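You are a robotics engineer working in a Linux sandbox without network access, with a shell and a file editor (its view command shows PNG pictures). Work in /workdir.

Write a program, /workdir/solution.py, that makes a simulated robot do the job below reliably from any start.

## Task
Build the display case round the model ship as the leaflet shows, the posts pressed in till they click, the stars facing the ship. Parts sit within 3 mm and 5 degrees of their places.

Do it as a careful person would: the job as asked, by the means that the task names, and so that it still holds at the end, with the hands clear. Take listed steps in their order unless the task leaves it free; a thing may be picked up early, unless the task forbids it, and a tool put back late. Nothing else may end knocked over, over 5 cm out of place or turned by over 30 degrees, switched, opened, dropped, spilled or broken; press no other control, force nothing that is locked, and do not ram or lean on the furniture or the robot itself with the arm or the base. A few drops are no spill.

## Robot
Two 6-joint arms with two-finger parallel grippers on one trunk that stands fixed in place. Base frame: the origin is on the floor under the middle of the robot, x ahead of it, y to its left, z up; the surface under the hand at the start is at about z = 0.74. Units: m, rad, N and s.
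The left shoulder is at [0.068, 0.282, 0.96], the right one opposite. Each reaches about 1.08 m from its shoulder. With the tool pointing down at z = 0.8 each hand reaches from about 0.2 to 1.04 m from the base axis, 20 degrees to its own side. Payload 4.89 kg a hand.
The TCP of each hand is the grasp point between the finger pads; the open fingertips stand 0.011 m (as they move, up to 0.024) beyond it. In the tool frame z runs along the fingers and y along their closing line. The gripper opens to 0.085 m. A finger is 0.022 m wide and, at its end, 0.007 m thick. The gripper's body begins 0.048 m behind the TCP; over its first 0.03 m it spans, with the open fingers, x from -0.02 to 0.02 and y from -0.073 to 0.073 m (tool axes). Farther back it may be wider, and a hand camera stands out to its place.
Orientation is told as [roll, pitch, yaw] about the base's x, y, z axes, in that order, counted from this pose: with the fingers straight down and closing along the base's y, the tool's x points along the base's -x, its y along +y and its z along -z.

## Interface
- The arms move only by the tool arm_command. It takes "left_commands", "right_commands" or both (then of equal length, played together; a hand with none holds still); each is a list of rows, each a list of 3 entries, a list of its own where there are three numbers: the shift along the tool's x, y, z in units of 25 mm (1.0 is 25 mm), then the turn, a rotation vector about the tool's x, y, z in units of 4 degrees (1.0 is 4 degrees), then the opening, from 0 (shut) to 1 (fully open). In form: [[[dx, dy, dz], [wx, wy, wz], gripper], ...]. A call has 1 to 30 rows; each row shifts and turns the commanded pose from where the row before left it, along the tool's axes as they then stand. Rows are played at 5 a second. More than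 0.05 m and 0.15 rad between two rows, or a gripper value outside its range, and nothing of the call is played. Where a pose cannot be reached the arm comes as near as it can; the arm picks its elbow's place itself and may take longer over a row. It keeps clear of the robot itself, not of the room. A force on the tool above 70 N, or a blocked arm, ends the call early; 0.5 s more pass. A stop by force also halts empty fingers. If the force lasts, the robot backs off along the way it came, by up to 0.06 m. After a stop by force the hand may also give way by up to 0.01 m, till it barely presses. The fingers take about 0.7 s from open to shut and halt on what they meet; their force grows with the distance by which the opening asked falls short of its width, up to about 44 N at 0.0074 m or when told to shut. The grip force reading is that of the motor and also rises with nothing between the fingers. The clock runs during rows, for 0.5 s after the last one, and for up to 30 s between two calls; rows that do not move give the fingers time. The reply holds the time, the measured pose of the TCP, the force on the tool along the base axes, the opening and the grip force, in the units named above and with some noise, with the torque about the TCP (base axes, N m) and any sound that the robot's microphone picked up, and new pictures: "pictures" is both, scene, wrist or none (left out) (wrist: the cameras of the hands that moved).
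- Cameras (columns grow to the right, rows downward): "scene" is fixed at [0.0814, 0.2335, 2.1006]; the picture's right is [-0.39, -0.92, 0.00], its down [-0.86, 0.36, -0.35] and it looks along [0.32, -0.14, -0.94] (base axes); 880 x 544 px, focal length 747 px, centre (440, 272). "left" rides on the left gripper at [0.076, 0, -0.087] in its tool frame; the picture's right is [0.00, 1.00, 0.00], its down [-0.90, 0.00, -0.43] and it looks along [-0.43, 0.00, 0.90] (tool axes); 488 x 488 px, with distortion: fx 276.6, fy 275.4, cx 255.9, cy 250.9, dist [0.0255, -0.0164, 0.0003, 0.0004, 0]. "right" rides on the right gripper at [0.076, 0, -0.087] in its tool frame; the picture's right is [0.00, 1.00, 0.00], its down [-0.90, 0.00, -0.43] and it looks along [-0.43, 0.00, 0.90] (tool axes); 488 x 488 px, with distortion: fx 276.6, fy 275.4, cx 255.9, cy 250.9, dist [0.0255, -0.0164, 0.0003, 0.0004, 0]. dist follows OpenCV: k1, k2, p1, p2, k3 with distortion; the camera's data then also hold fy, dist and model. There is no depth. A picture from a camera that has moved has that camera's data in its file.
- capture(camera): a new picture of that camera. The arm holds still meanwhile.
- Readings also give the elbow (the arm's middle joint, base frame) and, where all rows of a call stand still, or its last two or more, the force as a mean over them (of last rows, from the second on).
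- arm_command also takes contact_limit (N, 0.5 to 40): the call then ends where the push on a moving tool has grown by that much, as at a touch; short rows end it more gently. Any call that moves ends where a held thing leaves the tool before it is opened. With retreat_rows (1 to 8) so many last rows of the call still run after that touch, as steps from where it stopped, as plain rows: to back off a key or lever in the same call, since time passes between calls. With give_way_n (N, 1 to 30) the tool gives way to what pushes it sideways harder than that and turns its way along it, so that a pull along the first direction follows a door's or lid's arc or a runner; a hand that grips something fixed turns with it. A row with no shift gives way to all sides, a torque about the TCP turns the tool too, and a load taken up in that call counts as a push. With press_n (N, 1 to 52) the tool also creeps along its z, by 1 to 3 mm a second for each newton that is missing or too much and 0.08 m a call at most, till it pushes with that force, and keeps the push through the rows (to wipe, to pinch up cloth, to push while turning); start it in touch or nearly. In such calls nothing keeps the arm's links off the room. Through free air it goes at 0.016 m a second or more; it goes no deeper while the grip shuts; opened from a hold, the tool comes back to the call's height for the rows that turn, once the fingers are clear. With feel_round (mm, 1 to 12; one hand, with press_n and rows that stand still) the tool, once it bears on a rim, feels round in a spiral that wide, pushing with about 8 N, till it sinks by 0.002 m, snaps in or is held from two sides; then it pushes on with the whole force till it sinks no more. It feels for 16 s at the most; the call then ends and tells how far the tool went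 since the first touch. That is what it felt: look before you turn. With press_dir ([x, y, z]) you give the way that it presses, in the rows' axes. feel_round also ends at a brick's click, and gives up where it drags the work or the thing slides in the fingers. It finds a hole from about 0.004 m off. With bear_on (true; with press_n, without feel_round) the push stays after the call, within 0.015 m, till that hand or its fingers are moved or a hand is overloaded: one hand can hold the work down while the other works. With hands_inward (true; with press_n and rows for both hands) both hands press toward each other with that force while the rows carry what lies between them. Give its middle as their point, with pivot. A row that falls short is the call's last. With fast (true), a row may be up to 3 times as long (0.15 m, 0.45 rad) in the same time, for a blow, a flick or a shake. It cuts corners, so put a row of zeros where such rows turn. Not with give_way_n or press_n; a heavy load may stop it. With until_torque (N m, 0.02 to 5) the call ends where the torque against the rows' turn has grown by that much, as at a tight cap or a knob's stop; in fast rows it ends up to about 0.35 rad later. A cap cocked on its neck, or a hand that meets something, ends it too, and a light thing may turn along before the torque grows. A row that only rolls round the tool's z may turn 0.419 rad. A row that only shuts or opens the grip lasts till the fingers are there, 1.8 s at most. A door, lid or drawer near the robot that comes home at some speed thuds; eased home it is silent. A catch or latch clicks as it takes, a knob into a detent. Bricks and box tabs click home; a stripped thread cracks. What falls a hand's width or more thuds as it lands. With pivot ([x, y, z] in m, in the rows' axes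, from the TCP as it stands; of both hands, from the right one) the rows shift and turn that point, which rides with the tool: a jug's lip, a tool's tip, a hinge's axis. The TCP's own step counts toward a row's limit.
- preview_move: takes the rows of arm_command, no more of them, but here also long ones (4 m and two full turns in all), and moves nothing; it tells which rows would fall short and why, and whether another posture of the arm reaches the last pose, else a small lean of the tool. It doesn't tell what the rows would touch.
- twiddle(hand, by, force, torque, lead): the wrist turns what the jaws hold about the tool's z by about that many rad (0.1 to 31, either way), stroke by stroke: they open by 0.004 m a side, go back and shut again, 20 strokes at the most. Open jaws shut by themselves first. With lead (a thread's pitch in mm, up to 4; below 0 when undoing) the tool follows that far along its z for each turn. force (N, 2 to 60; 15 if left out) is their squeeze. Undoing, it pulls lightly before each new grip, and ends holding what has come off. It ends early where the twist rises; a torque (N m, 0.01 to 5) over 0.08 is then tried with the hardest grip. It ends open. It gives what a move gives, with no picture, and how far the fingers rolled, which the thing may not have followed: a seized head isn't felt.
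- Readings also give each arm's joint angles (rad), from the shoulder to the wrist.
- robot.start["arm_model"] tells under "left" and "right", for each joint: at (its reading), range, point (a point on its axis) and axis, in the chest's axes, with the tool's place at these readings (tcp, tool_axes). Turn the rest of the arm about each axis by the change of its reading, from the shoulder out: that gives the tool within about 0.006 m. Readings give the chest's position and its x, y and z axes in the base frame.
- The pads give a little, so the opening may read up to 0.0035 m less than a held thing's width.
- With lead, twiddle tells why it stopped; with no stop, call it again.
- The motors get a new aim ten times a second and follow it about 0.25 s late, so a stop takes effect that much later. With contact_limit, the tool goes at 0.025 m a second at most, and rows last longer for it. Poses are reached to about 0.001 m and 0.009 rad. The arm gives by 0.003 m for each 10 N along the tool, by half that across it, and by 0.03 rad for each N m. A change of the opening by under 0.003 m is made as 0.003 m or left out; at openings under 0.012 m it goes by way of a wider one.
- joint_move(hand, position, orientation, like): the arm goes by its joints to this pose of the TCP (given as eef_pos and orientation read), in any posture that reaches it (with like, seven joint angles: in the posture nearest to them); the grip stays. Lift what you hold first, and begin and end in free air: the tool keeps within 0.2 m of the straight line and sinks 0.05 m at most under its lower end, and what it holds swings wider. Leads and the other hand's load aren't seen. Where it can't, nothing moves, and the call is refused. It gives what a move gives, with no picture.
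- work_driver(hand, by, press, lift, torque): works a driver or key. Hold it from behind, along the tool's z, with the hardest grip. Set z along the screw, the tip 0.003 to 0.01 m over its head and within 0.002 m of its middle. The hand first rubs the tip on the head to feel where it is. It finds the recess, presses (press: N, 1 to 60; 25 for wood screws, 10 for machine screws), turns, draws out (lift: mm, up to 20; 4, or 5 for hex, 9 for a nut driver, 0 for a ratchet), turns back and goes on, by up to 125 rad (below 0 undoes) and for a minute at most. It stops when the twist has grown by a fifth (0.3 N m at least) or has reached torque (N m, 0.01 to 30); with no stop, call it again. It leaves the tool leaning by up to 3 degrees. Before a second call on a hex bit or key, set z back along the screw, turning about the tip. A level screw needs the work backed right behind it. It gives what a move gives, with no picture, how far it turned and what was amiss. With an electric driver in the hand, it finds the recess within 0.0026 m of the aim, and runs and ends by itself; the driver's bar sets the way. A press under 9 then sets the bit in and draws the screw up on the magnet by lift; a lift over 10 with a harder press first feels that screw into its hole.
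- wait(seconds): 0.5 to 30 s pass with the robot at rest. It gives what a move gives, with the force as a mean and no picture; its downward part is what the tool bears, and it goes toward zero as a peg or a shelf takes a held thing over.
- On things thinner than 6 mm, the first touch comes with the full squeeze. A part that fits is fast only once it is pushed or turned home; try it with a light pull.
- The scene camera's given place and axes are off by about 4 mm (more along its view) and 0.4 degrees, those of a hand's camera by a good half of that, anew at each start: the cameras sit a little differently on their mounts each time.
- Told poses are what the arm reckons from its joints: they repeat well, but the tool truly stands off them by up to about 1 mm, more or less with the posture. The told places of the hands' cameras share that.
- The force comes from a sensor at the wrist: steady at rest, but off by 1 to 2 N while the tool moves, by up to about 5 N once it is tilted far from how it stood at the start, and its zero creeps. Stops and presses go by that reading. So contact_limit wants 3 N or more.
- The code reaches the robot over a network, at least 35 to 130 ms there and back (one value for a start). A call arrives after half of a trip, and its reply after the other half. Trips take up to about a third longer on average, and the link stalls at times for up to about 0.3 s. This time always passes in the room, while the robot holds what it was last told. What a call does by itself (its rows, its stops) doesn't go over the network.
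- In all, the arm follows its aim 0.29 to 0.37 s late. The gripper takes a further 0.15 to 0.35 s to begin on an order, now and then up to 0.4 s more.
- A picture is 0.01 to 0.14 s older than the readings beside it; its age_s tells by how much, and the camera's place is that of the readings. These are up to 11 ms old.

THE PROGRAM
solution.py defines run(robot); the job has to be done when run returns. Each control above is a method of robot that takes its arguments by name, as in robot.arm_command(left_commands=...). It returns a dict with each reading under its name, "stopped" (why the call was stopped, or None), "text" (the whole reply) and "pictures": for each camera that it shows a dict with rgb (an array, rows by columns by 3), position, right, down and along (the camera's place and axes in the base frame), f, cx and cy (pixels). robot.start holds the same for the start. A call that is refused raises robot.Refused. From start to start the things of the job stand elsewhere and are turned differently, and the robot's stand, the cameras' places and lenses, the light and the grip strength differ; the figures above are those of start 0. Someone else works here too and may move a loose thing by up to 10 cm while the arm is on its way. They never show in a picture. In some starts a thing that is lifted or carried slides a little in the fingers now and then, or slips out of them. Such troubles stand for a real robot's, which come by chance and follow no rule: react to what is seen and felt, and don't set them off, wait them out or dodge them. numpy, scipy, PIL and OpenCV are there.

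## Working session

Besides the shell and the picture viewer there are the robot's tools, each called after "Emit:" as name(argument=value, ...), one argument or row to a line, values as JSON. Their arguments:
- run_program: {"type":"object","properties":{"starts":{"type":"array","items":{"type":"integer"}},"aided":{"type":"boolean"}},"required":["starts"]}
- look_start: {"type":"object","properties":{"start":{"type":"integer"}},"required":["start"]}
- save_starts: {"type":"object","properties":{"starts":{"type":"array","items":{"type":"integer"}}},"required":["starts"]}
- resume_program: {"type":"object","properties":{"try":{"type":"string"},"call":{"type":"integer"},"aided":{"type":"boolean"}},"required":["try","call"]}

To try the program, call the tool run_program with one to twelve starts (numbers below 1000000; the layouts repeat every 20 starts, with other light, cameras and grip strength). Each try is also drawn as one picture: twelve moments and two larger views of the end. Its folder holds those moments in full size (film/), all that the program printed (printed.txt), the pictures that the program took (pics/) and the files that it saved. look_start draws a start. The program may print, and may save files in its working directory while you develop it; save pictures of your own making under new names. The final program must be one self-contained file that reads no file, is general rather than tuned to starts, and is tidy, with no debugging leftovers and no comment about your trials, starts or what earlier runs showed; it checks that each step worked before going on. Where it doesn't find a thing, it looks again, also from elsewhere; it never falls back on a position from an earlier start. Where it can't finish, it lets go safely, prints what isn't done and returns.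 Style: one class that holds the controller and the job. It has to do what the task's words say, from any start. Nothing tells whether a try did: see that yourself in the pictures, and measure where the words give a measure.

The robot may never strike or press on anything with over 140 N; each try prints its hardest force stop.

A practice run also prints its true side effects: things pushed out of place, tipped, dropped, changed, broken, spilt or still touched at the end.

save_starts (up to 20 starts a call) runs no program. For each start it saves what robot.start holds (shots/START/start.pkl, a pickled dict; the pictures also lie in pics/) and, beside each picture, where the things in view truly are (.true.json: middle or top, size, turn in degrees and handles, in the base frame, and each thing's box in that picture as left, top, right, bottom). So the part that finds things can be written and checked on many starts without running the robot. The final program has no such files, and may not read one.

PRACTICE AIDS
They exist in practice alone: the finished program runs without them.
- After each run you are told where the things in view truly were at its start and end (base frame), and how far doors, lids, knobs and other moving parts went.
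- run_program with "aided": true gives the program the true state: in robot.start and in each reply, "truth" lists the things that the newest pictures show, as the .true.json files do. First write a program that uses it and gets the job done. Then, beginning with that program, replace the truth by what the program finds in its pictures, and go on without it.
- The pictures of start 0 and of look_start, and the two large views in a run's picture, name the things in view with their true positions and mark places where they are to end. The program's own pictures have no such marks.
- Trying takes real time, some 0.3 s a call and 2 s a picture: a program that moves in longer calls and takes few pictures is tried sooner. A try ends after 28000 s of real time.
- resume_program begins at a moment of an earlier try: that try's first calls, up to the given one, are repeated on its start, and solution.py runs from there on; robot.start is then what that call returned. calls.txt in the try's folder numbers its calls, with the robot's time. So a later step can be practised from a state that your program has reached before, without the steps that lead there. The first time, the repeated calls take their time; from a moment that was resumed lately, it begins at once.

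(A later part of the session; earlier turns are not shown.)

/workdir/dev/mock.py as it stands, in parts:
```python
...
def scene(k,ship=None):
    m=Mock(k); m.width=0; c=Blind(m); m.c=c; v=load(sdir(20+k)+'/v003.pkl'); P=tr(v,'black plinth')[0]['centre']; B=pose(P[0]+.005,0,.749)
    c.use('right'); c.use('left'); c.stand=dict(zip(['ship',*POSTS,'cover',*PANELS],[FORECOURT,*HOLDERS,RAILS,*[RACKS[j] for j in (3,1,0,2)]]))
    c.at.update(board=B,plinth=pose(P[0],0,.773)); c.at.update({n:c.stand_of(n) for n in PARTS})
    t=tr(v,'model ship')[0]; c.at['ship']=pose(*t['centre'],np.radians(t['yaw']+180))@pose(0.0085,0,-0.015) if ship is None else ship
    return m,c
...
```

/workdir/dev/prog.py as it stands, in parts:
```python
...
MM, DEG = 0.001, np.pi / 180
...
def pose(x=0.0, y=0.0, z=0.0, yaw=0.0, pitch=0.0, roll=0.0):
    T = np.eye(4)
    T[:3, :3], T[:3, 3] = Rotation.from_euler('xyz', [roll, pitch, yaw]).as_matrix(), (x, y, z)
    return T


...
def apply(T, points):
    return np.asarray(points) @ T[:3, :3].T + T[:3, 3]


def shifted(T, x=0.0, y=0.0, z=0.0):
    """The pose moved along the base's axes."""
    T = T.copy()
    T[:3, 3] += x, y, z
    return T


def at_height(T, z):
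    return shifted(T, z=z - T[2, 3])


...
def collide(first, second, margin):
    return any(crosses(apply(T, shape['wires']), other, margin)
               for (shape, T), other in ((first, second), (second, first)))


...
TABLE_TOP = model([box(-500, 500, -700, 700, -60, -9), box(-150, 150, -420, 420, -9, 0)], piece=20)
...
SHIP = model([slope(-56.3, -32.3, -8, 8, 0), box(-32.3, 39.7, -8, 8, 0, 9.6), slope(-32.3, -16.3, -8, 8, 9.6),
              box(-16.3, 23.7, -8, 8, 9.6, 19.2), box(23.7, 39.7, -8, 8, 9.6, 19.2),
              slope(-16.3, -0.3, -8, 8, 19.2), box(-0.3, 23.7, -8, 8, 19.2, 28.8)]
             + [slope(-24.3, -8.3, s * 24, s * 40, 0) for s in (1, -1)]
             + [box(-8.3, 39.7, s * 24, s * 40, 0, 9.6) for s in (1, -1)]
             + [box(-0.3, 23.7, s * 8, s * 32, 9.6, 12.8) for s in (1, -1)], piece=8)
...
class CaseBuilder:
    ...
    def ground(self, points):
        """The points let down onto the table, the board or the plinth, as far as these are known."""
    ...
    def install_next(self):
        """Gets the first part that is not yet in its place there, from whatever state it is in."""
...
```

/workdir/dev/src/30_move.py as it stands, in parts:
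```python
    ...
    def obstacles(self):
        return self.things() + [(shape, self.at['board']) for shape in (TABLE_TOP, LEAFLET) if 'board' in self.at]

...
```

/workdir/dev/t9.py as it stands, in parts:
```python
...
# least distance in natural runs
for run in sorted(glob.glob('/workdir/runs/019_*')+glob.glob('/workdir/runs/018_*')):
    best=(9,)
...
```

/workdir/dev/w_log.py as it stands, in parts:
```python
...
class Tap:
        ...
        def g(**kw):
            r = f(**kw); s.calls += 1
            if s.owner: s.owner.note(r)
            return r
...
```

Emit:
run_program(
  starts=[220,221,222,223,224,225,226,227,228,229,230,231],
)

```text
start 220: the program ran to its end; ended at 576 s after 285 calls; force stops 0; side effects: none; picture: runs/024_start220/film.png
truly, at the start (base frame, m): model ship middle [0.506, 0.368, 0.764], turned -177.0 degrees; short clear panel middle [0.553, 0.225, 0.794], turned -90.0 degrees; short clear panel middle [0.603, 0.225, 0.794], turned -90.0 degrees; long clear panel middle [0.653, 0.225, 0.794], turned -90.0 degrees; starry panel middle [0.703, 0.225, 0.794], turned -90.0 degrees; clear cover middle [0.678, -0.25, 0.772], turned -90.0 degrees; corner post middle [0.528, -0.165, 0.808], turned -90.0 degrees; corner post middle [0.528, -0.225, 0.808], turned -90.0 degrees; corner post middle [0.528, -0.285, 0.808], turned -90.0 degrees; corner post middle [0.528, -0.345, 0.808], turned -90.0 degrees; black plinth middle [0.623, 0.0, 0.774], turned -90.0 degrees; project board middle [0.628, 0.0, 0.756], turned -90.0 degrees; leaflet middle [0.883, 0.0, 0.873], turned -90.0 degrees
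truly, at the end (base frame, m): model ship middle [0.62, -0.008, 0.806], turned -89.0 degrees; short clear panel middle [0.618, 0.086, 0.818], turned 1.0 degrees; short clear panel middle [0.621, -0.086, 0.818], turned 1.0 degrees; long clear panel middle [0.564, -0.001, 0.818], turned -89.0 degrees; starry panel middle [0.676, 0.001, 0.818], turned -89.0 degrees; clear cover middle [0.62, 0.0, 0.877], turned -89.0 degrees; corner post middle [0.674, 0.087, 0.817], turned -90.0 degrees; corner post middle [0.562, 0.085, 0.817], turned -89.0 degrees; corner post middle [0.677, -0.085, 0.817], turned -89.0 degrees; corner post middle [0.565, -0.087, 0.817], turned -89.0 degrees
The display case is built.

start 221: the program ran to its end; ended at 538 s after 275 calls; force stops 0; side effects: none; picture: runs/024_start221/film.png
truly, at the start (base frame, m): model ship middle [0.663, 0.347, 0.764], turned 82.0 degrees; short clear panel middle [0.703, 0.225, 0.794], turned -90.0 degrees; short clear panel middle [0.753, 0.225, 0.794], turned -90.0 degrees; long clear panel middle [0.803, 0.225, 0.794], turned -90.0 degrees; starry panel middle [0.853, 0.225, 0.794], turned -90.0 degrees; clear cover middle [0.828, -0.25, 0.772], turned -90.0 degrees; corner post middle [0.678, -0.165, 0.808], turned -90.0 degrees; corner post middle [0.678, -0.225, 0.808], turned -90.0 degrees; corner post middle [0.678, -0.285, 0.808], turned -90.0 degrees; corner post middle [0.678, -0.345, 0.808], turned -90.0 degrees; black plinth middle [0.773, 0.0, 0.774], turned -90.0 degrees; project board middle [0.778, 0.0, 0.756], turned -90.0 degrees
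truly, at the end (base frame, m): model ship middle [0.773, -0.008, 0.806], turned -90.0 degrees; short clear panel middle [0.773, -0.086, 0.818], turned 0.0 degrees; short clear panel middle [0.774, 0.086, 0.818], turned 0.0 degrees; long clear panel middle [0.718, 0.0, 0.818], turned -90.0 degrees; starry panel middle [0.83, 0.0, 0.818], turned -90.0 degrees; clear cover middle [0.773, 0.0, 0.877], turned -90.0 degrees; corner post middle [0.83, 0.086, 0.817], turned -90.0 degrees; corner post middle [0.718, 0.086, 0.817], turned -90.0 degrees; corner post middle [0.829, -0.086, 0.817], turned -90.0 degrees; corner post middle [0.717, -0.086, 0.817], turned -89.0 degrees
The display case is built.

start 222: the program ran to its end; ended at 622 s after 301 calls; force stops 0; side effects: none; picture: runs/024_start222/film.png
truly, at the start (base frame, m): model ship middle [0.513, 0.022, 0.755], turned 159.0 degrees; short clear panel middle [0.653, 0.225, 0.794], turned -90.0 degrees; short clear panel middle [0.703, 0.225, 0.794], turned -90.0 degrees; long clear panel middle [0.753, 0.225, 0.794], turned -90.0 degrees; starry panel middle [0.803, 0.225, 0.794], turned -90.0 degrees; clear cover middle [0.778, -0.25, 0.772], turned -90.0 degrees; corner post middle [0.628, -0.165, 0.808], turned -90.0 degrees; corner post middle [0.628, -0.225, 0.808], turned -90.0 degrees; corner post middle [0.628, -0.285, 0.808], turned -90.0 degrees; corner post middle [0.628, -0.345, 0.808], turned -90.0 degrees; black plinth middle [0.723, 0.0, 0.774], turned -90.0 degrees; project board middle [0.728, 0.0, 0.756], turned -90.0 degrees
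truly, at the end (base frame, m): model ship middle [0.723, -0.008, 0.806], turned -90.0 degrees; short clear panel middle [0.724, 0.086, 0.818], turned 0.0 degrees; short clear panel middle [0.724, -0.086, 0.818], turned 0.0 degrees; long clear panel middle [0.668, 0.0, 0.818], turned -90.0 degrees; starry panel middle [0.78, 0.0, 0.818], turned -90.0 degrees; clear cover middle [0.724, 0.001, 0.877], turned -90.0 degrees; corner post middle [0.78, 0.086, 0.817], turned -90.0 degrees; corner post middle [0.668, 0.086, 0.817], turned -90.0 degrees; corner post middle [0.78, -0.086, 0.817], turned -90.0 degrees; corner post middle [0.668, -0.086, 0.817], turned -90.0 degrees
513 s: the cover slipped out of the fingers
The display case is built.

start 223: the program ran to its end; ended at 631 s after 319 calls; force stops 0; side effects: none; picture: runs/024_start223/film.png
truly, at the start (base frame, m): model ship middle [0.631, 0.439, 0.761], turned 156.0 degrees; short clear panel middle [0.553, 0.225, 0.794], turned -90.0 degrees; short clear panel middle [0.603, 0.225, 0.794], turned -90.0 degrees; long clear panel middle [0.653, 0.225, 0.794], turned -90.0 degrees; starry panel middle [0.703, 0.225, 0.794], turned -90.0 degrees; clear cover middle [0.678, -0.25, 0.772], turned -90.0 degrees; corner post middle [0.528, -0.165, 0.808], turned -90.0 degrees; corner post middle [0.528, -0.225, 0.808], turned -90.0 degrees; corner post middle [0.528, -0.285, 0.808], turned -90.0 degrees; corner post middle [0.528, -0.345, 0.808], turned -90.0 degrees; black plinth middle [0.623, 0.0, 0.774], turned -90.0 degrees; project board middle [0.628, 0.0, 0.756], turned -90.0 degrees; leaflet middle [0.883, 0.0, 0.873], turned -90.0 degrees
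truly, at the end (base frame, m): model ship middle [0.623, -0.008, 0.806], turned -90.0 degrees; short clear panel middle [0.623, -0.087, 0.818], turned 0.0 degrees; short clear panel middle [0.624, 0.085, 0.818], turned 0.0 degrees; long clear panel middle [0.567, 0.0, 0.818], turned -90.0 degrees; starry panel middle [0.679, -0.001, 0.818], turned -90.0 degrees; clear cover middle [0.623, 0.0, 0.877], turned -90.0 degrees; corner post middle [0.679, 0.085, 0.817], turned -90.0 degrees; corner post middle [0.567, 0.086, 0.817], turned -90.0 degrees; corner post middle [0.679, -0.087, 0.817], turned -90.0 degrees; corner post middle [0.567, -0.086, 0.817], turned -90.0 degrees
124 s: the ship slipped out of the fingers
The display case is built.

start 224: the program ran to its end; ended at 562 s after 288 calls; force stops 0; side effects: none; picture: runs/024_start224/film.png
truly, at the start (base frame, m): model ship middle [0.824, 0.42, 0.764], turned 102.0 degrees; short clear panel middle [0.653, 0.225, 0.794], turned -90.0 degrees; short clear panel middle [0.703, 0.225, 0.794], turned -90.0 degrees; long clear panel middle [0.753, 0.225, 0.794], turned -90.0 degrees; starry panel middle [0.803, 0.225, 0.794], turned -90.0 degrees; clear cover middle [0.778, -0.25, 0.772], turned -90.0 degrees; corner post middle [0.628, -0.165, 0.808], turned -90.0 degrees; corner post middle [0.628, -0.225, 0.808], turned -90.0 degrees; corner post middle [0.628, -0.285, 0.808], turned -90.0 degrees; corner post middle [0.628, -0.345, 0.808], turned -90.0 degrees; black plinth middle [0.723, 0.0, 0.774], turned -90.0 degrees; project board middle [0.728, 0.0, 0.756], turned -90.0 degrees
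truly, at the end (base frame, m): model ship middle [0.725, -0.006, 0.806], turned -90.0 degrees; short clear panel middle [0.724, -0.084, 0.818], turned 0.0 degrees; short clear panel middle [0.725, 0.088, 0.818], turned -1.0 degrees; long clear panel middle [0.669, 0.002, 0.818], turned -91.0 degrees; starry panel middle [0.781, 0.001, 0.818], turned -91.0 degrees; clear cover middle [0.725, 0.002, 0.877], turned -91.0 degrees; corner post middle [0.781, 0.087, 0.817], turned -91.0 degrees; corner post middle [0.669, 0.089, 0.817], turned -90.0 degrees; corner post middle [0.78, -0.085, 0.817], turned -90.0 degrees; corner post middle [0.668, -0.083, 0.817], turned -91.0 degrees
202 s: the front left post did not go in
306 s: the front right post did not go in
The display case is built.

start 225: the program ran to its end; ended at 660 s after 316 calls; force stops 0; side effects: none; picture: runs/024_start225/film.png
truly, at the start (base frame, m): model ship middle [0.896, 0.464, 0.755], turned 56.0 degrees; short clear panel middle [0.653, 0.225, 0.794], turned -90.0 degrees; short clear panel middle [0.703, 0.225, 0.794], turned -90.0 degrees; long clear panel middle [0.753, 0.225, 0.794], turned -90.0 degrees; starry panel middle [0.803, 0.225, 0.794], turned -90.0 degrees; clear cover middle [0.778, -0.25, 0.772], turned -90.0 degrees; corner post middle [0.628, -0.165, 0.808], turned -90.0 degrees; corner post middle [0.628, -0.225, 0.808], turned -90.0 degrees; corner post middle [0.628, -0.285, 0.808], turned -90.0 degrees; corner post middle [0.628, -0.345, 0.808], turned -90.0 degrees; black plinth middle [0.723, 0.0, 0.774], turned -90.0 degrees; project board middle [0.728, 0.0, 0.756], turned -90.0 degrees
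truly, at the end (base frame, m): model ship middle [0.723, -0.009, 0.806], turned -90.0 degrees; short clear panel middle [0.723, -0.087, 0.818], turned 0.0 degrees; short clear panel middle [0.724, 0.085, 0.818], turned 0.0 degrees; long clear panel middle [0.667, -0.001, 0.818], turned -90.0 degrees; starry panel middle [0.779, -0.002, 0.818], turned -90.0 degrees; clear cover middle [0.724, -0.001, 0.877], turned -90.0 degrees; corner post middle [0.779, 0.085, 0.817], turned -90.0 degrees; corner post middle [0.667, 0.085, 0.817], turned -90.0 degrees; corner post middle [0.779, -0.087, 0.817], turned -90.0 degrees; corner post middle [0.667, -0.087, 0.817], turned -90.0 degrees
107 s: the ship slipped out of the fingers
The display case is built.

start 226: the program ran to its end; ended at 700 s after 329 calls; force stops 0; side effects: none; picture: runs/024_start226/film.png
truly, at the start (base frame, m): model ship middle [0.628, 0.311, 0.764], turned 152.0 degrees; short clear panel middle [0.703, 0.225, 0.794], turned -90.0 degrees; short clear panel middle [0.753, 0.225, 0.794], turned -90.0 degrees; long clear panel middle [0.803, 0.225, 0.794], turned -90.0 degrees; starry panel middle [0.853, 0.225, 0.794], turned -90.0 degrees; clear cover middle [0.828, -0.25, 0.772], turned -90.0 degrees; corner post middle [0.678, -0.165, 0.808], turned -90.0 degrees; corner post middle [0.678, -0.225, 0.808], turned -90.0 degrees; corner post middle [0.678, -0.285, 0.808], turned -90.0 degrees; corner post middle [0.678, -0.345, 0.808], turned -90.0 degrees
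truly, at the end (base frame, m): model ship middle [0.774, -0.009, 0.806], turned -90.0 degrees; short clear panel middle [0.774, 0.085, 0.818], turned 0.0 degrees; short clear panel middle [0.774, -0.087, 0.818], turned 0.0 degrees; long clear panel middle [0.718, -0.001, 0.818], turned -90.0 degrees; starry panel middle [0.83, -0.001, 0.818], turned -90.0 degrees; clear cover middle [0.774, -0.001, 0.877], turned -90.0 degrees; corner post middle [0.829, 0.085, 0.817], turned -90.0 degrees; corner post middle [0.717, 0.085, 0.817], turned -89.0 degrees; corner post middle [0.83, -0.087, 0.817], turned -90.0 degrees; corner post middle [0.718, -0.087, 0.817], turned -89.0 degrees
145 s: the back left post slipped out of the fingers
The display case is built.

start 227: the program ran to its end; ended at 563 s after 286 calls; force stops 0; side effects: none; picture: runs/024_start227/film.png
truly, at the start (base frame, m): model ship middle [0.622, 0.092, 0.764], turned -134.0 degrees; short clear panel middle [0.703, 0.225, 0.794], turned -90.0 degrees; short clear panel middle [0.753, 0.225, 0.794], turned -90.0 degrees; long clear panel middle [0.803, 0.225, 0.794], turned -90.0 degrees; starry panel middle [0.853, 0.225, 0.794], turned -90.0 degrees; clear cover middle [0.828, -0.25, 0.772], turned -90.0 degrees; corner post middle [0.678, -0.165, 0.808], turned -90.0 degrees; corner post middle [0.678, -0.225, 0.808], turned -90.0 degrees; corner post middle [0.678, -0.285, 0.808], turned -90.0 degrees; corner post middle [0.678, -0.345, 0.808], turned -90.0 degrees; black plinth middle [0.773, 0.0, 0.774], turned -90.0 degrees; project board middle [0.778, 0.0, 0.756], turned -90.0 degrees
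truly, at the end (base frame, m): model ship middle [0.774, -0.007, 0.806], turned -90.0 degrees; short clear panel middle [0.775, -0.085, 0.818], turned 0.0 degrees; short clear panel middle [0.774, 0.087, 0.818], turned 0.0 degrees; long clear panel middle [0.719, 0.001, 0.818], turned -90.0 degrees; starry panel middle [0.83, 0.001, 0.818], turned -90.0 degrees; clear cover middle [0.775, 0.001, 0.877], turned -90.0 degrees; corner post middle [0.83, 0.087, 0.817], turned -90.0 degrees; corner post middle [0.718, 0.087, 0.817], turned -90.0 degrees; corner post middle [0.83, -0.085, 0.817], turned -90.0 degrees; corner post middle [0.718, -0.085, 0.817], turned -90.0 degrees
The display case is built.

start 228: the program ran to its end; ended at 574 s after 278 calls; force stops 0; side effects: none; picture: runs/024_start228/film.png
truly, at the start (base frame, m): model ship middle [0.683, 0.43, 0.764], turned 69.0 degrees; short clear panel middle [0.603, 0.225, 0.794], turned -90.0 degrees; short clear panel middle [0.653, 0.225, 0.794], turned -90.0 degrees; long clear panel middle [0.703, 0.225, 0.794], turned -90.0 degrees; starry panel middle [0.753, 0.225, 0.794], turned -90.0 degrees; clear cover middle [0.728, -0.25, 0.772], turned -90.0 degrees; corner post middle [0.578, -0.165, 0.808], turned -90.0 degrees; corner post middle [0.578, -0.225, 0.808], turned -90.0 degrees; corner post middle [0.578, -0.285, 0.808], turned -90.0 degrees; corner post middle [0.578, -0.345, 0.808], turned -90.0 degrees; black plinth middle [0.673, 0.0, 0.774], turned -90.0 degrees; project board middle [0.678, 0.0, 0.756], turned -90.0 degrees; leaflet middle [0.933, 0.0, 0.873], turned -90.0 degrees
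truly, at the end (base frame, m): model ship middle [0.674, -0.009, 0.806], turned -90.0 degrees; short clear panel middle [0.674, -0.086, 0.818], turned 0.0 degrees; short clear panel middle [0.674, 0.085, 0.818], turned 0.0 degrees; long clear panel middle [0.618, -0.001, 0.818], turned -90.0 degrees; starry panel middle [0.73, -0.001, 0.818], turned -90.0 degrees; clear cover middle [0.674, 0.0, 0.877], turned -90.0 degrees; corner post middle [0.73, 0.086, 0.817], turned -90.0 degrees; corner post middle [0.618, 0.086, 0.817], turned -90.0 degrees; corner post middle [0.73, -0.086, 0.817], turned -90.0 degrees; corner post middle [0.618, -0.086, 0.817], turned -90.0 degrees
The display case is built.

start 229: the program ran to its end; ended at 519 s after 264 calls; force stops 0; side effects: none; picture: runs/024_start229/film.png
truly, at the start (base frame, m): model ship middle [0.698, 0.379, 0.764], turned -13.0 degrees; short clear panel middle [0.703, 0.225, 0.794], turned -90.0 degrees; short clear panel middle [0.753, 0.225, 0.794], turned -90.0 degrees; long clear panel middle [0.803, 0.225, 0.794], turned -90.0 degrees; starry panel middle [0.853, 0.225, 0.794], turned -90.0 degrees; clear cover middle [0.828, -0.25, 0.772], turned -90.0 degrees; corner post middle [0.678, -0.165, 0.808], turned -90.0 degrees; corner post middle [0.678, -0.225, 0.808], turned -90.0 degrees; corner post middle [0.678, -0.285, 0.808], turned -90.0 degrees; corner post middle [0.678, -0.345, 0.808], turned -90.0 degrees; black plinth middle [0.773, 0.0, 0.774], turned -90.0 degrees; project board middle [0.778, 0.0, 0.756], turned -90.0 degrees
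truly, at the end (base frame, m): model ship middle [0.774, -0.008, 0.806], turned -90.0 degrees; short clear panel middle [0.774, -0.085, 0.818], turned 0.0 degrees; short clear panel middle [0.775, 0.087, 0.818], turned 0.0 degrees; long clear panel middle [0.719, 0.001, 0.818], turned -90.0 degrees; starry panel middle [0.83, 0.001, 0.818], turned -90.0 degrees; clear cover middle [0.775, 0.001, 0.877], turned -90.0 degrees; corner post middle [0.83, 0.087, 0.817], turned -90.0 degrees; corner post middle [0.718, 0.087, 0.817], turned -89.0 degrees; corner post middle [0.83, -0.085, 0.817], turned -90.0 degrees; corner post middle [0.718, -0.085, 0.817], turned -90.0 degrees
108 s: the ship did not go in
The display case is built.

start 230: the program ran to its end; ended at 779 s after 370 calls; force stops 0; side effects: none; picture: runs/024_start230/film.png
truly, at the start (base frame, m): model ship middle [0.71, 0.365, 0.764], turned 161.0 degrees; short clear panel middle [0.703, 0.225, 0.794], turned -90.0 degrees; short clear panel middle [0.753, 0.225, 0.794], turned -90.0 degrees; long clear panel middle [0.803, 0.225, 0.794], turned -90.0 degrees; starry panel middle [0.853, 0.225, 0.794], turned -90.0 degrees; clear cover middle [0.828, -0.25, 0.772], turned -90.0 degrees; corner post middle [0.678, -0.165, 0.808], turned -90.0 degrees; corner post middle [0.678, -0.225, 0.808], turned -90.0 degrees; corner post middle [0.678, -0.285, 0.808], turned -90.0 degrees; corner post middle [0.678, -0.345, 0.808], turned -90.0 degrees; black plinth middle [0.773, 0.0, 0.774], turned -90.0 degrees; project board middle [0.778, 0.0, 0.756], turned -90.0 degrees
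truly, at the end (base frame, m): model ship middle [0.774, -0.008, 0.806], turned -90.0 degrees; short clear panel middle [0.774, 0.086, 0.818], turned 0.0 degrees; short clear panel middle [0.773, -0.086, 0.818], turned 0.0 degrees; long clear panel middle [0.718, 0.001, 0.818], turned -90.0 degrees; starry panel middle [0.829, 0.0, 0.818], turned -90.0 degrees; clear cover middle [0.774, 0.0, 0.877], turned -90.0 degrees; corner post middle [0.83, 0.086, 0.817], turned -90.0 degrees; corner post middle [0.718, 0.086, 0.817], turned -90.0 degrees; corner post middle [0.829, -0.086, 0.817], turned -90.0 degrees; corner post middle [0.717, -0.086, 0.817], turned -90.0 degrees
102 s: the ship slipped out of the fingers
176 s: the ship slipped out of the fingers
251 s: the ship slipped out of the fingers
The display case is built.

start 231: the program ran to its end; ended at 546 s after 284 calls; force stops 0; side effects: none; picture: runs/024_start231/film.png
truly, at the start (base frame, m): model ship middle [0.767, 0.493, 0.755], turned -67.0 degrees; short clear panel middle [0.703, 0.225, 0.794], turned -90.0 degrees; short clear panel middle [0.753, 0.225, 0.794], turned -90.0 degrees; long clear panel middle [0.803, 0.225, 0.794], turned -90.0 degrees; starry panel middle [0.853, 0.225, 0.794], turned -90.0 degrees; clear cover middle [0.828, -0.25, 0.772], turned -90.0 degrees; corner post middle [0.678, -0.165, 0.808], turned -90.0 degrees; corner post middle [0.678, -0.225, 0.808], turned -90.0 degrees; corner post middle [0.678, -0.285, 0.808], turned -90.0 degrees; corner post middle [0.678, -0.345, 0.808], turned -90.0 degrees; black plinth middle [0.773, 0.0, 0.774], turned -90.0 degrees
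truly, at the end (base frame, m): model ship middle [0.773, -0.008, 0.806], turned -90.0 degrees; short clear panel middle [0.773, -0.086, 0.818], turned 0.0 degrees; short clear panel middle [0.775, 0.085, 0.818], turned 0.0 degrees; long clear panel middle [0.717, 0.0, 0.818], turned -90.0 degrees; starry panel middle [0.829, -0.001, 0.818], turned -90.0 degrees; clear cover middle [0.774, 0.0, 0.877], turned -90.0 degrees; corner post middle [0.83, 0.085, 0.817], turned -90.0 degrees; corner post middle [0.718, 0.086, 0.817], turned -91.0 degrees; corner post middle [0.829, -0.087, 0.817], turned -91.0 degrees; corner post middle [0.717, -0.086, 0.817], turned -90.0 degrees
The display case is built.
```

View /workdir/runs/024_start230/film.png

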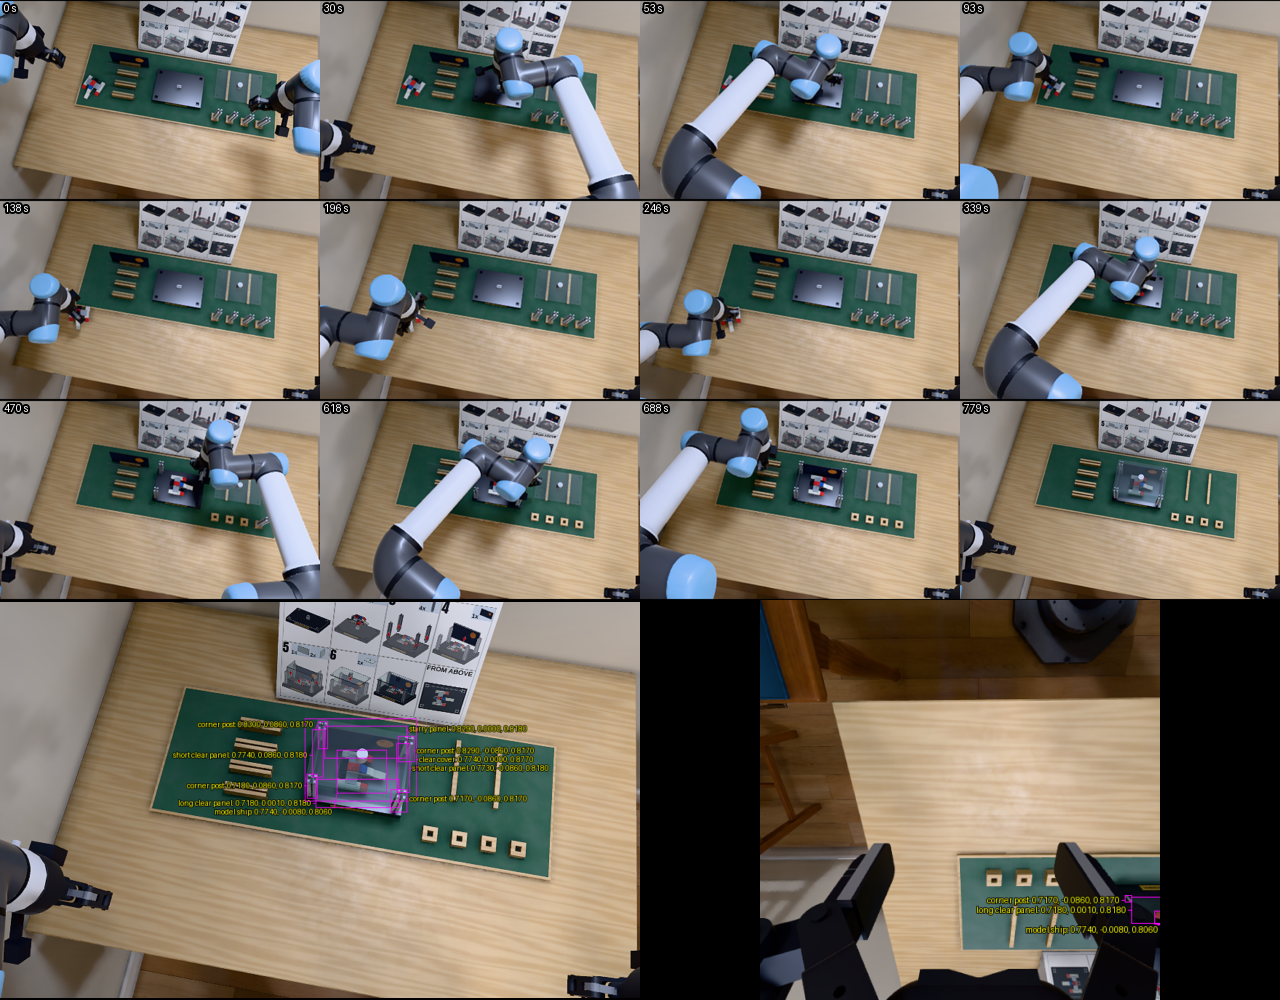

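```bash
cd /workdir/dev; cp -r src src_v4; grep -B6 -A3 "slipped" ../runs/024_start230/log.txt | cut -c1-200; echo; grep -B5 -A5 "did not go in" ../runs/024_start224/log.txt ../runs/024_start229/log.txt -h | cut -c1-200
```

```text
  79.2 c34 v15 panels [(75, '[0.0 0.0 0.0 0.0 0.0 0.0]'), (-25, '[0.0 0.0 0.0 0.0 0.0 0.0]'), (-75, '[0.0 0.0 0.0 0.0 0.0 0.0]'), (25, '[0.0 -0.0 0.0 0.0 0.0 0.0]')]
  79.2 c34 v15 == fetch ship
  87.3 c37 v16 locate ship q 0.96 moved [2.8 -2.5 1.0 0.0 -0.1 -1.2] 
  90.7 c39 v17 locate ship q 0.89 moved [-0.0 0.0 -0.2 -0.1 0.1 -0.0] 
  99.3 c44 v17 fetched ship w [15.6] F 37.4 left lean [-0.1 -0.1] yaw -19 hold [0.2 -0.0 38.6] 
 102.2 c45 v17   heard None stopped in row 10 (left hand): the held thing left the tool; the commanded pose is now the measured one tcp [575.9 295.7 811.3]
 102.2 c45 v17 !! the ship slipped out of the fingers
 148.3 c66 v27 FOUND ship q 0.91 4 views, on board [-190.4 385.9 -3.7 -0.2 -5.1 7.4] 
 148.3 c66 v27 == fetch ship
 159.2 c69 v28 locate ship q 0.95 moved [-0.0 -0.0 -0.0 -0.0 -0.0 0.0] 
 163.3 c71 v29 locate ship q 0.96 moved [0.0 0.0 0.1 -0.1 0.0 -0.0] 
 174.2 c77 v29 fetched ship w [15.9] F 37.6 left lean [0.1 -5.3] yaw 7 hold [0.3 -0.0 38.6] 
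 176.2 c78 v29   heard None stopped in row 6 (left hand): the held thing left the tool; the commanded pose is now the measured one tcp [579.6 264.7 816.4]
 176.2 c78 v29 !! the ship slipped out of the fingers
 222.6 c99 v39 FOUND ship q 0.89 4 views, on board [-192.0 337.7 -4.4 -3.4 -4.6 18.6] 
 222.6 c99 v39 == fetch ship
 233.4 c102 v40 locate ship q 0.94 moved [-0.0 -0.0 -0.0 -0.0 -0.0 0.0] 
 237.6 c104 v41 locate ship q 0.96 moved [0.0 0.0 0.0 -0.0 0.0 0.0] 
 247.2 c109 v41 fetched ship w [15.9] F 38.1 left lean [-2.7 -5.1] yaw 18 hold [-0.3 0.0 38.7] 
 251.0 c110 v41   heard None stopped in row 15 (left hand): the held thing left the tool; the commanded pose is now the measured one tcp [568.1 19.5 815.3]
 251.0 c110 v41 !! the ship slipped out of the fingers
 298.9 c131 v51 FOUND ship q 0.93 4 views, on board [-209.3 13.3 -8.8 -0.1 0.2 89.8] 
 298.9 c131 v51 == fetch ship
 313.4 c135 v52 locate ship q 0.89 moved [0.0 -0.0 -0.0 -0.0 -0.1 0.0] 

 176.6 c87 v23 locate front left post q 0.91 moved [-1.3 -0.3 0.6 -0.3 0.3 0.3] 
 187.9 c95 v23 fetched front left post w [16.0] F 43.7 right lean [-0.6 0.1] yaw 1 hold [0.3 0.0 81.1] 
 192.5 c97 v24 in hand q 0.85 right lean [-0.1 0.0] yaw 0 slid [0.3 -0.1 -0.3 0.0 -0.2 0.0] 
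 192.5 c97 v24 plinth q 0.96 moved [0.5 0.2 0.0 0.0 0.0 -0.1]
 199.8 c102 v24 lowered False [-0.1 0.1 11.2 -0.2 0.1 0.1] F [-0.5, -1.1, 0.6]
 201.5 c103 v24 !! the front left post did not go in
 204.2 c105 v25 in hand q 0.86 right lean [0.3 0.3] yaw -0 slid [0.2 -0.1 -0.1 0.0 -0.1 -0.0] 
 204.2 c105 v25 plinth q 0.96 moved [-0.2 -0.1 0.0 0.0 0.0 -0.0]
 210.0 c108 v25 lowered True [-0.2 0.2 1.6 0.3 0.1 0.1] F [0.1, 0.1, -0.2]
 211.5 c109 v25 press 8  [667.7 86.5 854.7] [-0.8, -0.8, 7.5] False
 213.0 c110 v25 press 14  [667.8 86.6 854.6] [-1.6, -1.4, 13.3] False
--
 286.3 c154 v30 locate front right post q 0.80 moved [-0.6 0.3 0.0 0.0 -0.1 -0.1] 
 294.4 c159 v30 fetched front right post w [16.0] F 43.8 right lean [0.2 -0.3] yaw 0 hold [0.1 0.0 81.0] 
 298.8 c161 v31 in hand q 0.86 right lean [-0.1 -0.2] yaw -0 slid [-0.0 -0.1 0.3 0.0 0.0 0.0] 
 298.8 c161 v31 plinth q 0.88 moved [0.1 0.6 -0.0 0.0 0.0 0.1]
 303.9 c164 v31 lowered False [-0.1 -0.4 10.6 -0.1 0.1 -0.1] F [0.0, -0.3, -0.7]
 305.6 c165 v31 !! the front right post did not go in
 308.2 c167 v32 in hand q 0.86 right lean [-0.1 -0.2] yaw -0 slid [0.0 -0.0 -0.1 -0.0 0.0 0.0] 
 308.2 c167 v32 plinth q 0.91 moved [-0.1 0.2 0.0 0.0 0.0 -0.1]
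 313.0 c169 v32 lowered True [0.1 -0.5 1.5 -0.1 0.1 0.2] F [0.5, 0.2, 0.3]
 314.5 c170 v32 press 8  [667.1 -83.4 854.0] [-0.8, -0.6, 6.9] False
 316.0 c171 v32 press 14  [667.2 -83.3 853.9] [-2.3, -1.1, 15.1] False
--
  85.2 c39 v17 locate ship q 0.76 moved [0.0 0.1 -0.5 -1.0 0.2 0.5] 
  94.6 c45 v17 fetched ship w [15.6] F 40.6 left lean [-0.5 -0.5] yaw -13 hold [0.0 0.0 38.3] 
 103.1 c48 v18 in hand q 0.79 left lean [0.1 0.2] yaw -90 slid [0.4 0.1 0.2 -0.3 -0.6 -0.2] 
 103.1 c48 v18 plinth q 0.96 moved [-0.1 -0.3 0.0 0.0 0.0 0.1]
 106.6 c50 v18 lowered False [-0.0 0.3 6.5 0.4 -0.1 -0.2] F [0.1, 0.1, 0.5]
 108.2 c51 v18 !! the ship did not go in
 110.8 c53 v19 in hand q 0.78 left lean [-0.7 0.1] yaw -90 slid [0.0 0.1 -0.1 -0.1 0.0 0.0] 
 110.8 c53 v19 plinth q 0.96 moved [0.0 0.1 0.0 0.0 0.0 -0.1]
 117.9 c58 v19 lowered True [0.1 0.4 0.6 -0.3 0.2 -0.1] F [0.0, -0.4, 1.3]
 119.4 c59 v19 press 8  [773.3 1.3 828.2] [-1.5, 0.4, 8.1] False
 119.4 c59 v19 let go [0.0 0.4 0.5 -0.3 0.3 0.0]
```

```bash
cd /workdir/dev; cat > t14.py <<'E'
from mock import *
import time
rng=np.random.default_rng(int(sys.argv[1])); n=0
while n<90:
    k=int(rng.choice([0,2,1,8,6])); m,c=scene(k); bx=c.at['board'][0,3]
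    x,y=rng.uniform(bx-0.24,bx+0.2),rng.uniform(0.0,0.52) if rng.random()<0.4 else rng.uniform(0.3,0.52)
    T=pose(x,y,0,rng.uniform(-np.pi,np.pi))@pose(0.0085); P=apply(T,SHIP['wires']).reshape(-1,3); g=c.ground(P)[:,2]
    if g.max()>0.76: continue
    T=at_height(T,g.max()+0.0005); del c.at['ship']
    if any(collide((SHIP,shifted(T,z=.005)),o,0.004) for o in c.obstacles() if o[0] is not TABLE_TOP): continue
    c.at['ship']=T; n+=1; t0=time.time(); e=''
    for a in range(3):
        try: c.install_next(); e=''; break
        except RuntimeError as ex:
            e=str(ex)
            if 'ship' in c.lost: c.at['ship']=c.lost.pop('ship')
    if e or a or time.time()-t0>8: print(k,'board %.3f'%bx,'ship %.3f %.3f %.0f'%(x,y,np.arctan2(T[1,0],T[0,0])/DEG),a,c.notes,e,'%.0fs'%(time.time()-t0),flush=True)
print('done',n)
E
(OMP_NUM_THREADS=1 timeout 560 python3 t14.py 1 > m0.txt 2>&1 & OMP_NUM_THREADS=1 timeout 560 python3 t14.py 2 > m1.txt 2>&1; wait); cat m0.txt m1.txt | cut -c1-250
```

```text
2 board 0.728 ship 0.838 0.486 158 0 ('take l [12 12] -23', 'put l [16  0] -90')  9s
6 board 0.778 ship 0.631 0.512 -179 0 ('take l [18  8] -0', 'put l [8 0] -90')  10s
8 board 0.678 ship 0.604 0.496 -29 0 ('take l [16 28] -29', 'put l [-32   0] 90')  8s
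done 90
1 board 0.778 ship 0.966 0.468 -33 0 ('take l [10 -7] -33', 'put l [0 0] 90')  9s
6 board 0.778 ship 0.801 0.512 176 0 ('take l [19  6] -6', 'put l [8 0] -90')  11s
0 board 0.628 ship 0.709 0.502 151 0 ('take l [17 18] -30', 'put l [24  0] -90')  8s
6 board 0.778 ship 0.838 0.494 151 0 ('take l [13 11] -29', 'put l [16  0] -90')  9s
1 board 0.778 ship 0.948 0.503 5 0 ('take l [19 -6] 7', 'put l [8 0] 90')  21s
done 90
```

```bash
cd /workdir/dev; cat > t15.py <<'E'
from pl import *
import re
ims=[]
for run in sorted(glob.glob('/workdir/runs/018_*')):
    try: L=open(run+'/log.txt').read().split('\n')
    except: continue
    for i,l in enumerate(L):
        if 'DROP' in l and 'panel' in l:
            f=next((x for x in L[i:] if 'FOUND' in x),''); nx=[x for x in L[i+3:] if '!!' in x or 'fetched' in x][:2]
            print(run[-3:],l[l.index('DROP'):],'\n     ',f[f.find('FOUND'):],'\n     ',[x[18:75] for x in nx])
E
python3 t15.py; ls ../runs/018_start160 | head -3
```

```text
160 DROP left panel share 0.44 at [-55.7 186.4 165.0] 
      FOUND left panel q 0.69 4 views, on board [-25.2 198.7 43.1 50.6 21.8 9.1] err [0.5 0.1 -0.4] yaw 19.3 tilt 55.0/55 
      ['tched left panel w [2.9] F 31.3 left lean [18.5 20.5] yaw', ' the left panel was set down for a new grip']
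160 DROP front panel share 0.72 at [-23.8 97.0 165.0] 
      FOUND front panel q 0.74 4 views, on board [52.1 172.1 64.0 -1.8 -81.6 54.3] err [-0.3 -0.0 -1.0] yaw 64.7 tilt 77.9/102 
      [' the front panel lies where no hand can take it', ' the front panel lies where no hand can take it']
161 DROP right panel share 0.43 at [-19.3 136.2 165.0] 
      FOUND right panel q 0.76 4 views, on board [32.9 112.3 24.3 2.6 -75.6 20.4] err [0.1 -0.3 0.4] yaw 32.4 tilt 75.1/75 
      [' the right panel lies where no hand can take it', ' the right panel lies where no hand can take it']
162 DROP starry panel share 0.48 at [71.4 193.6 165.0] 
      FOUND starry panel q 0.90 4 views, on board [74.4 185.4 29.7 0.1 110.4 0.1] err [-0.4 -1.1 -0.1] yaw -0.5 tilt 110.4/110 
      [' the starry panel lies where no hand can take it', ' the starry panel lies where no hand can take it']
166 DROP starry panel share 0.74 at [59.0 64.9 165.0] 
      FOUND starry panel q 0.78 4 views, on board [68.3 98.4 27.8 -1.7 106.7 6.5] err [1.4 -0.3 -1.6] yaw -12.6 tilt 106.6/105 
      [' the starry panel lies where no hand can take it', ' the starry panel lies where no hand can take it']
167 DROP right panel share 0.74 at [-25.3 3.7 165.0] 
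      FOUND right panel q 0.84 4 views, on board [-258.4 59.7 -8.5 -52.5 78.1 52.7] err [-1.2 0.4 -0.6] yaw -2.0 tilt 89.7/90 
      [' the right panel lies where no hand can take it', ' the right panel lies where no hand can take it']
169 DROP starry panel share 0.58 at [64.0 131.3 165.0] 
      FOUND starry panel q 0.91 4 views, on board [65.8 149.7 24.5 -0.2 -2.6 -0.9] err [-0.2 -0.7 0.0] yaw 0.1 tilt 2.6/3 
      ['tched starry panel w [2.8] F 24.1 left lean [-0.3 -2.7] y', 'tched right panel w [2.8] F 23.5 left lean [-0.1 -0.1] ya']
169 DROP right panel share 0.60 at [-15.8 69.8 165.0] 
      FOUND right panel q 0.81 4 views, on board [-52.1 -123.8 19.3 13.6 88.8 12.6] err [-1.3 -0.9 1.2] yaw 88.0 tilt 89.6/90 
      [' the right panel lies where no hand can take it', ' no clear way']
170 DROP starry panel share 0.60 at [64.4 129.6 165.0] 
      FOUND starry panel q 0.67 4 views, on board [75.7 162.2 30.1 0.0 111.6 -0.0] err [1.3 -0.4 -1.5] yaw -0.1 tilt 111.6/110 
      [' the starry panel lies where no hand can take it', ' the starry panel lies where no hand can take it']
173 DROP starry panel share 0.41 at [74.5 225.7 165.0] 
      FOUND starry panel q 0.79 4 views, on board [72.7 240.9 -0.7 -0.2 0.9 -0.0] err [-1.3 -1.9 -1.9] yaw -0.3 tilt 0.9/0 
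      ['tched starry panel w [2.8] F 24.1 left lean [-0.4 0.4] ya', 'tched right panel w [2.8] F 24.0 left lean [-0.0 -0.1] ya']
173 DROP right panel share 0.83 at [-7.8 -40.9 165.0] 
      FOUND right panel q 0.65 4 views, on board [-133.3 34.1 2.0 68.7 -67.8 70.5] err [-0.6 -0.7 1.0] yaw -1.7 tilt 88.5/90 
      [' the right panel lies where no hand can take it', ' the right panel lies where no hand can take it']
174 DROP starry panel share 0.27 at [75.0 225.6 136.1] 
      FOUND starry panel q 0.94 4 views, on board [76.0 223.3 22.9 57.1 0.3 -170.7] err [0.1 0.2 -0.2] yaw -0.1 tilt 37.0/37 
      [' the starry panel lies where no hand can take it', ' the starry panel lies where no hand can take it']
176 DROP starry panel share 0.17 at [74.1 225.0 78.1] 
      FOUND starry panel q 0.89 4 views, on board [74.8 225.3 0.3 0.2 -0.1 -0.1] err [0.2 0.1 -0.2] yaw -0.1 tilt 0.2/0 
      ['tched starry panel w [2.9] F 32.0 left lean [-0.0 0.1] ya', 'tched right panel w [2.9] F 32.1 left lean [-0.0 -0.4] ya']
176 DROP right panel share 0.23 at [-74.9 224.9 165.0] 
      FOUND right panel q 0.54 4 views, on board [-61.4 475.1 -9.7 -1.1 -90.0 1.3] err [-30.6 237.2 -55.2] yaw 88.8 tilt 90.0/0 
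      [' the right panel lies where no hand can take it', ' the right panel lies where no hand can take it']
calls.txt
film
film.png
```

```bash
cd /workdir/dev; grep -A1 "left the tool" ../runs/0*/log.txt | grep -v "^--" | sed -E 's/.*runs\/([0-9]+_start[0-9]+)\/log.txt[-:]/\1/; s/heard.*stopped in (row [0-9]+).*tcp/\1 tcp/' | paste - - | awk '{$2="";$3="";$4=""; print}' | sed -E 's/[0-9]+_start[0-9]+ +[0-9.]+ c[0-9]+ v[0-9]+ !! the//; s/slipped out of the fingers//' | cut -c1-120; grep -h "DROP ship" ../runs/0*/log.txt
```

```text
012_start62    row 5 tcp [801.6 208.8 981.4]  starry panel 
012_start65    row 11 tcp [617.4 406.4 822.7]  ship 
012_start65    row 4 tcp [777.6 -249.7 926.2]  cover 
012_start70    row 8 tcp [579.5 358.5 810.0]  ship 
013_start102    row 15 tcp [672.4 4.3 862.4]  ship 
013_start106    row 4 tcp [634.7 307.5 809.8]  ship 
013_start109    row 11 tcp [717.5 -86.1 889.4]  front right post 
014_start126    row 6 tcp [620.7 234.5 807.9]  ship 
014_start127    row 4 tcp [628.0 99.2 805.4]  ship 
015_start102    row 4 tcp [520.5 19.5 802.5]  ship 
015_start62    row 10 tcp [662.6 -98.4 904.2]  front right post 
015_start65    row 7 tcp [730.1 426.3 823.0]  ship 
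016_start141    row 4 tcp [649.4 -126.6 801.0]  front right post 
016_start141    row 5 tcp [647.6 -127.7 923.8]  front right post 
016_start149    row 7 tcp [667.5 96.8 909.4]  front left post 
017_start203    row 12 tcp [567.4 -85.4 906.6]  front right post 
017_start208    row 7 tcp [664.2 -172.0 909.3]  back right post 
017_start208    row 12 tcp [615.9 -85.0 908.2]  front right post 
017_start210    row 7 tcp [582.0 388.7 808.2]  ship 
017_start210    row 5 tcp [752.3 226.0 970.5]  right panel 
017_start217    row 5 tcp [675.3 -241.2 932.0]  cover 
017_start219    row 4 tcp [692.7 436.9 805.3]  ship 
019_start140    row 7 tcp [563.9 5.4 861.3]  ship 
019_start146    row 8 tcp [572.5 -135.1 937.3]  back left post 
019_start149    row 10 tcp [573.3 236.5 810.4]  ship 
019_start1871068.8    5 tcp [821.7 -226.8 928.0] 019_start1871068.8 c474 v102 !! the cover 
023_start188    row 17 tcp [475.0 241.1 809.6]  ship 
023_start188    row 6 tcp [597.5 7.5 860.9]  ship 
024_start222    row 4 tcp [777.2 -250.5 921.5]  cover 
024_start223    row 9 tcp [432.3 390.6 816.3]  ship 
024_start225    row 14 tcp [528.8 381.0 826.9]  ship 
024_start226    row 8 tcp [749.8 -46.5 956.7]  back left post 
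024_start230    row 10 tcp [575.9 295.7 811.3]  ship 
024_start230    row 6 tcp [579.6 264.7 816.4]  ship 
024_start230    row 15 tcp [568.1 19.5 815.3]  ship 
 106.4 c47 v17 DROP ship share 0.61 at [-89.0 7.9 71.3]
 134.2 c66 v22 DROP ship share 0.98 at [-4.8 0.1 76.0]
 105.0 c48 v17 DROP ship share 0.77 at [-37.8 3.5 76.0]
 108.9 c49 v17 DROP ship share 0.84 at [-5.1 0.2 76.0]
 103.9 c46 v17 DROP ship share 0.87 at [-5.1 0.2 76.0]
 113.5 c49 v17 DROP ship share 0.74 at [-37.4 3.4 76.0]
 108.2 c49 v17 DROP ship share 0.62 at [-73.3 6.9 72.0]
 117.9 c48 v17 DROP ship share 0.86 at [-5.1 0.0 72.0]
  99.2 c45 v17 DROP ship share 0.72 at [-45.9 28.3 72.0]
 106.7 c49 v17 DROP ship share 0.98 at [-5.2 0.4 72.0]
 104.3 c47 v17 DROP ship share 0.67 at [-73.4 6.9 72.0]
 110.5 c46 v17 DROP ship share 0.90 at [-4.9 0.4 72.0]
 106.1 c48 v17 DROP ship share 0.73 at [-39.2 3.3 72.0]
```

```bash
cd /workdir/dev; for f in $(grep -l "DROP ship" ../runs/0*/log.txt); do echo "${f:8:14} $(grep -A14 'DROP ship' $f | grep -m1 'LOST ship' | sed 's/.*LOST ship//') -> $(sed -n '/DROP ship/,/fetch back left/p' $f | grep '!!' | sed 's/.*!! //' | uniq -c | tr -s ' ' | tr '\n' ';' | cut -c1-200) $(grep -c 'fetch back left' $f)"; done
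```

```text
014_start122/l  ->  0
014_start127/l  ->  1 the plinth is not where it was; 0
014_start129/l  ->  0
014_start133/l  ->  0
014_start134/l  ->  0
014_start136/l  ->  0
016_start140/l  [([0.535, -0.001, 0.778], -90.0, 22)] ->  1 the ship was dropped (forced); 14
016_start141/l  [([0.75, -0.006, 0.799], -90.0, 17)] ->  1 the ship was dropped (forced); 1
016_start147/l  [([0.724, 0.017, 0.788], -100.0, 0)] ->  1 the ship was dropped (forced); 1
016_start149/l  [([0.768, 0.021, 0.809], -83.0, 27)] ->  1 the ship was dropped (forced); 2
016_start150/l  [([0.68, 0.0, 0.778], -88.0, 22)] ->  1 the ship was dropped (forced); 1
016_start153/l  [([0.754, -0.007, 0.8], -90.0, 19)] ->  1 the ship was dropped (forced); 1
016_start154/l  [([0.574, -0.005, 0.788], -90.0, 0)] ->  1 the ship was dropped (forced); 14
```

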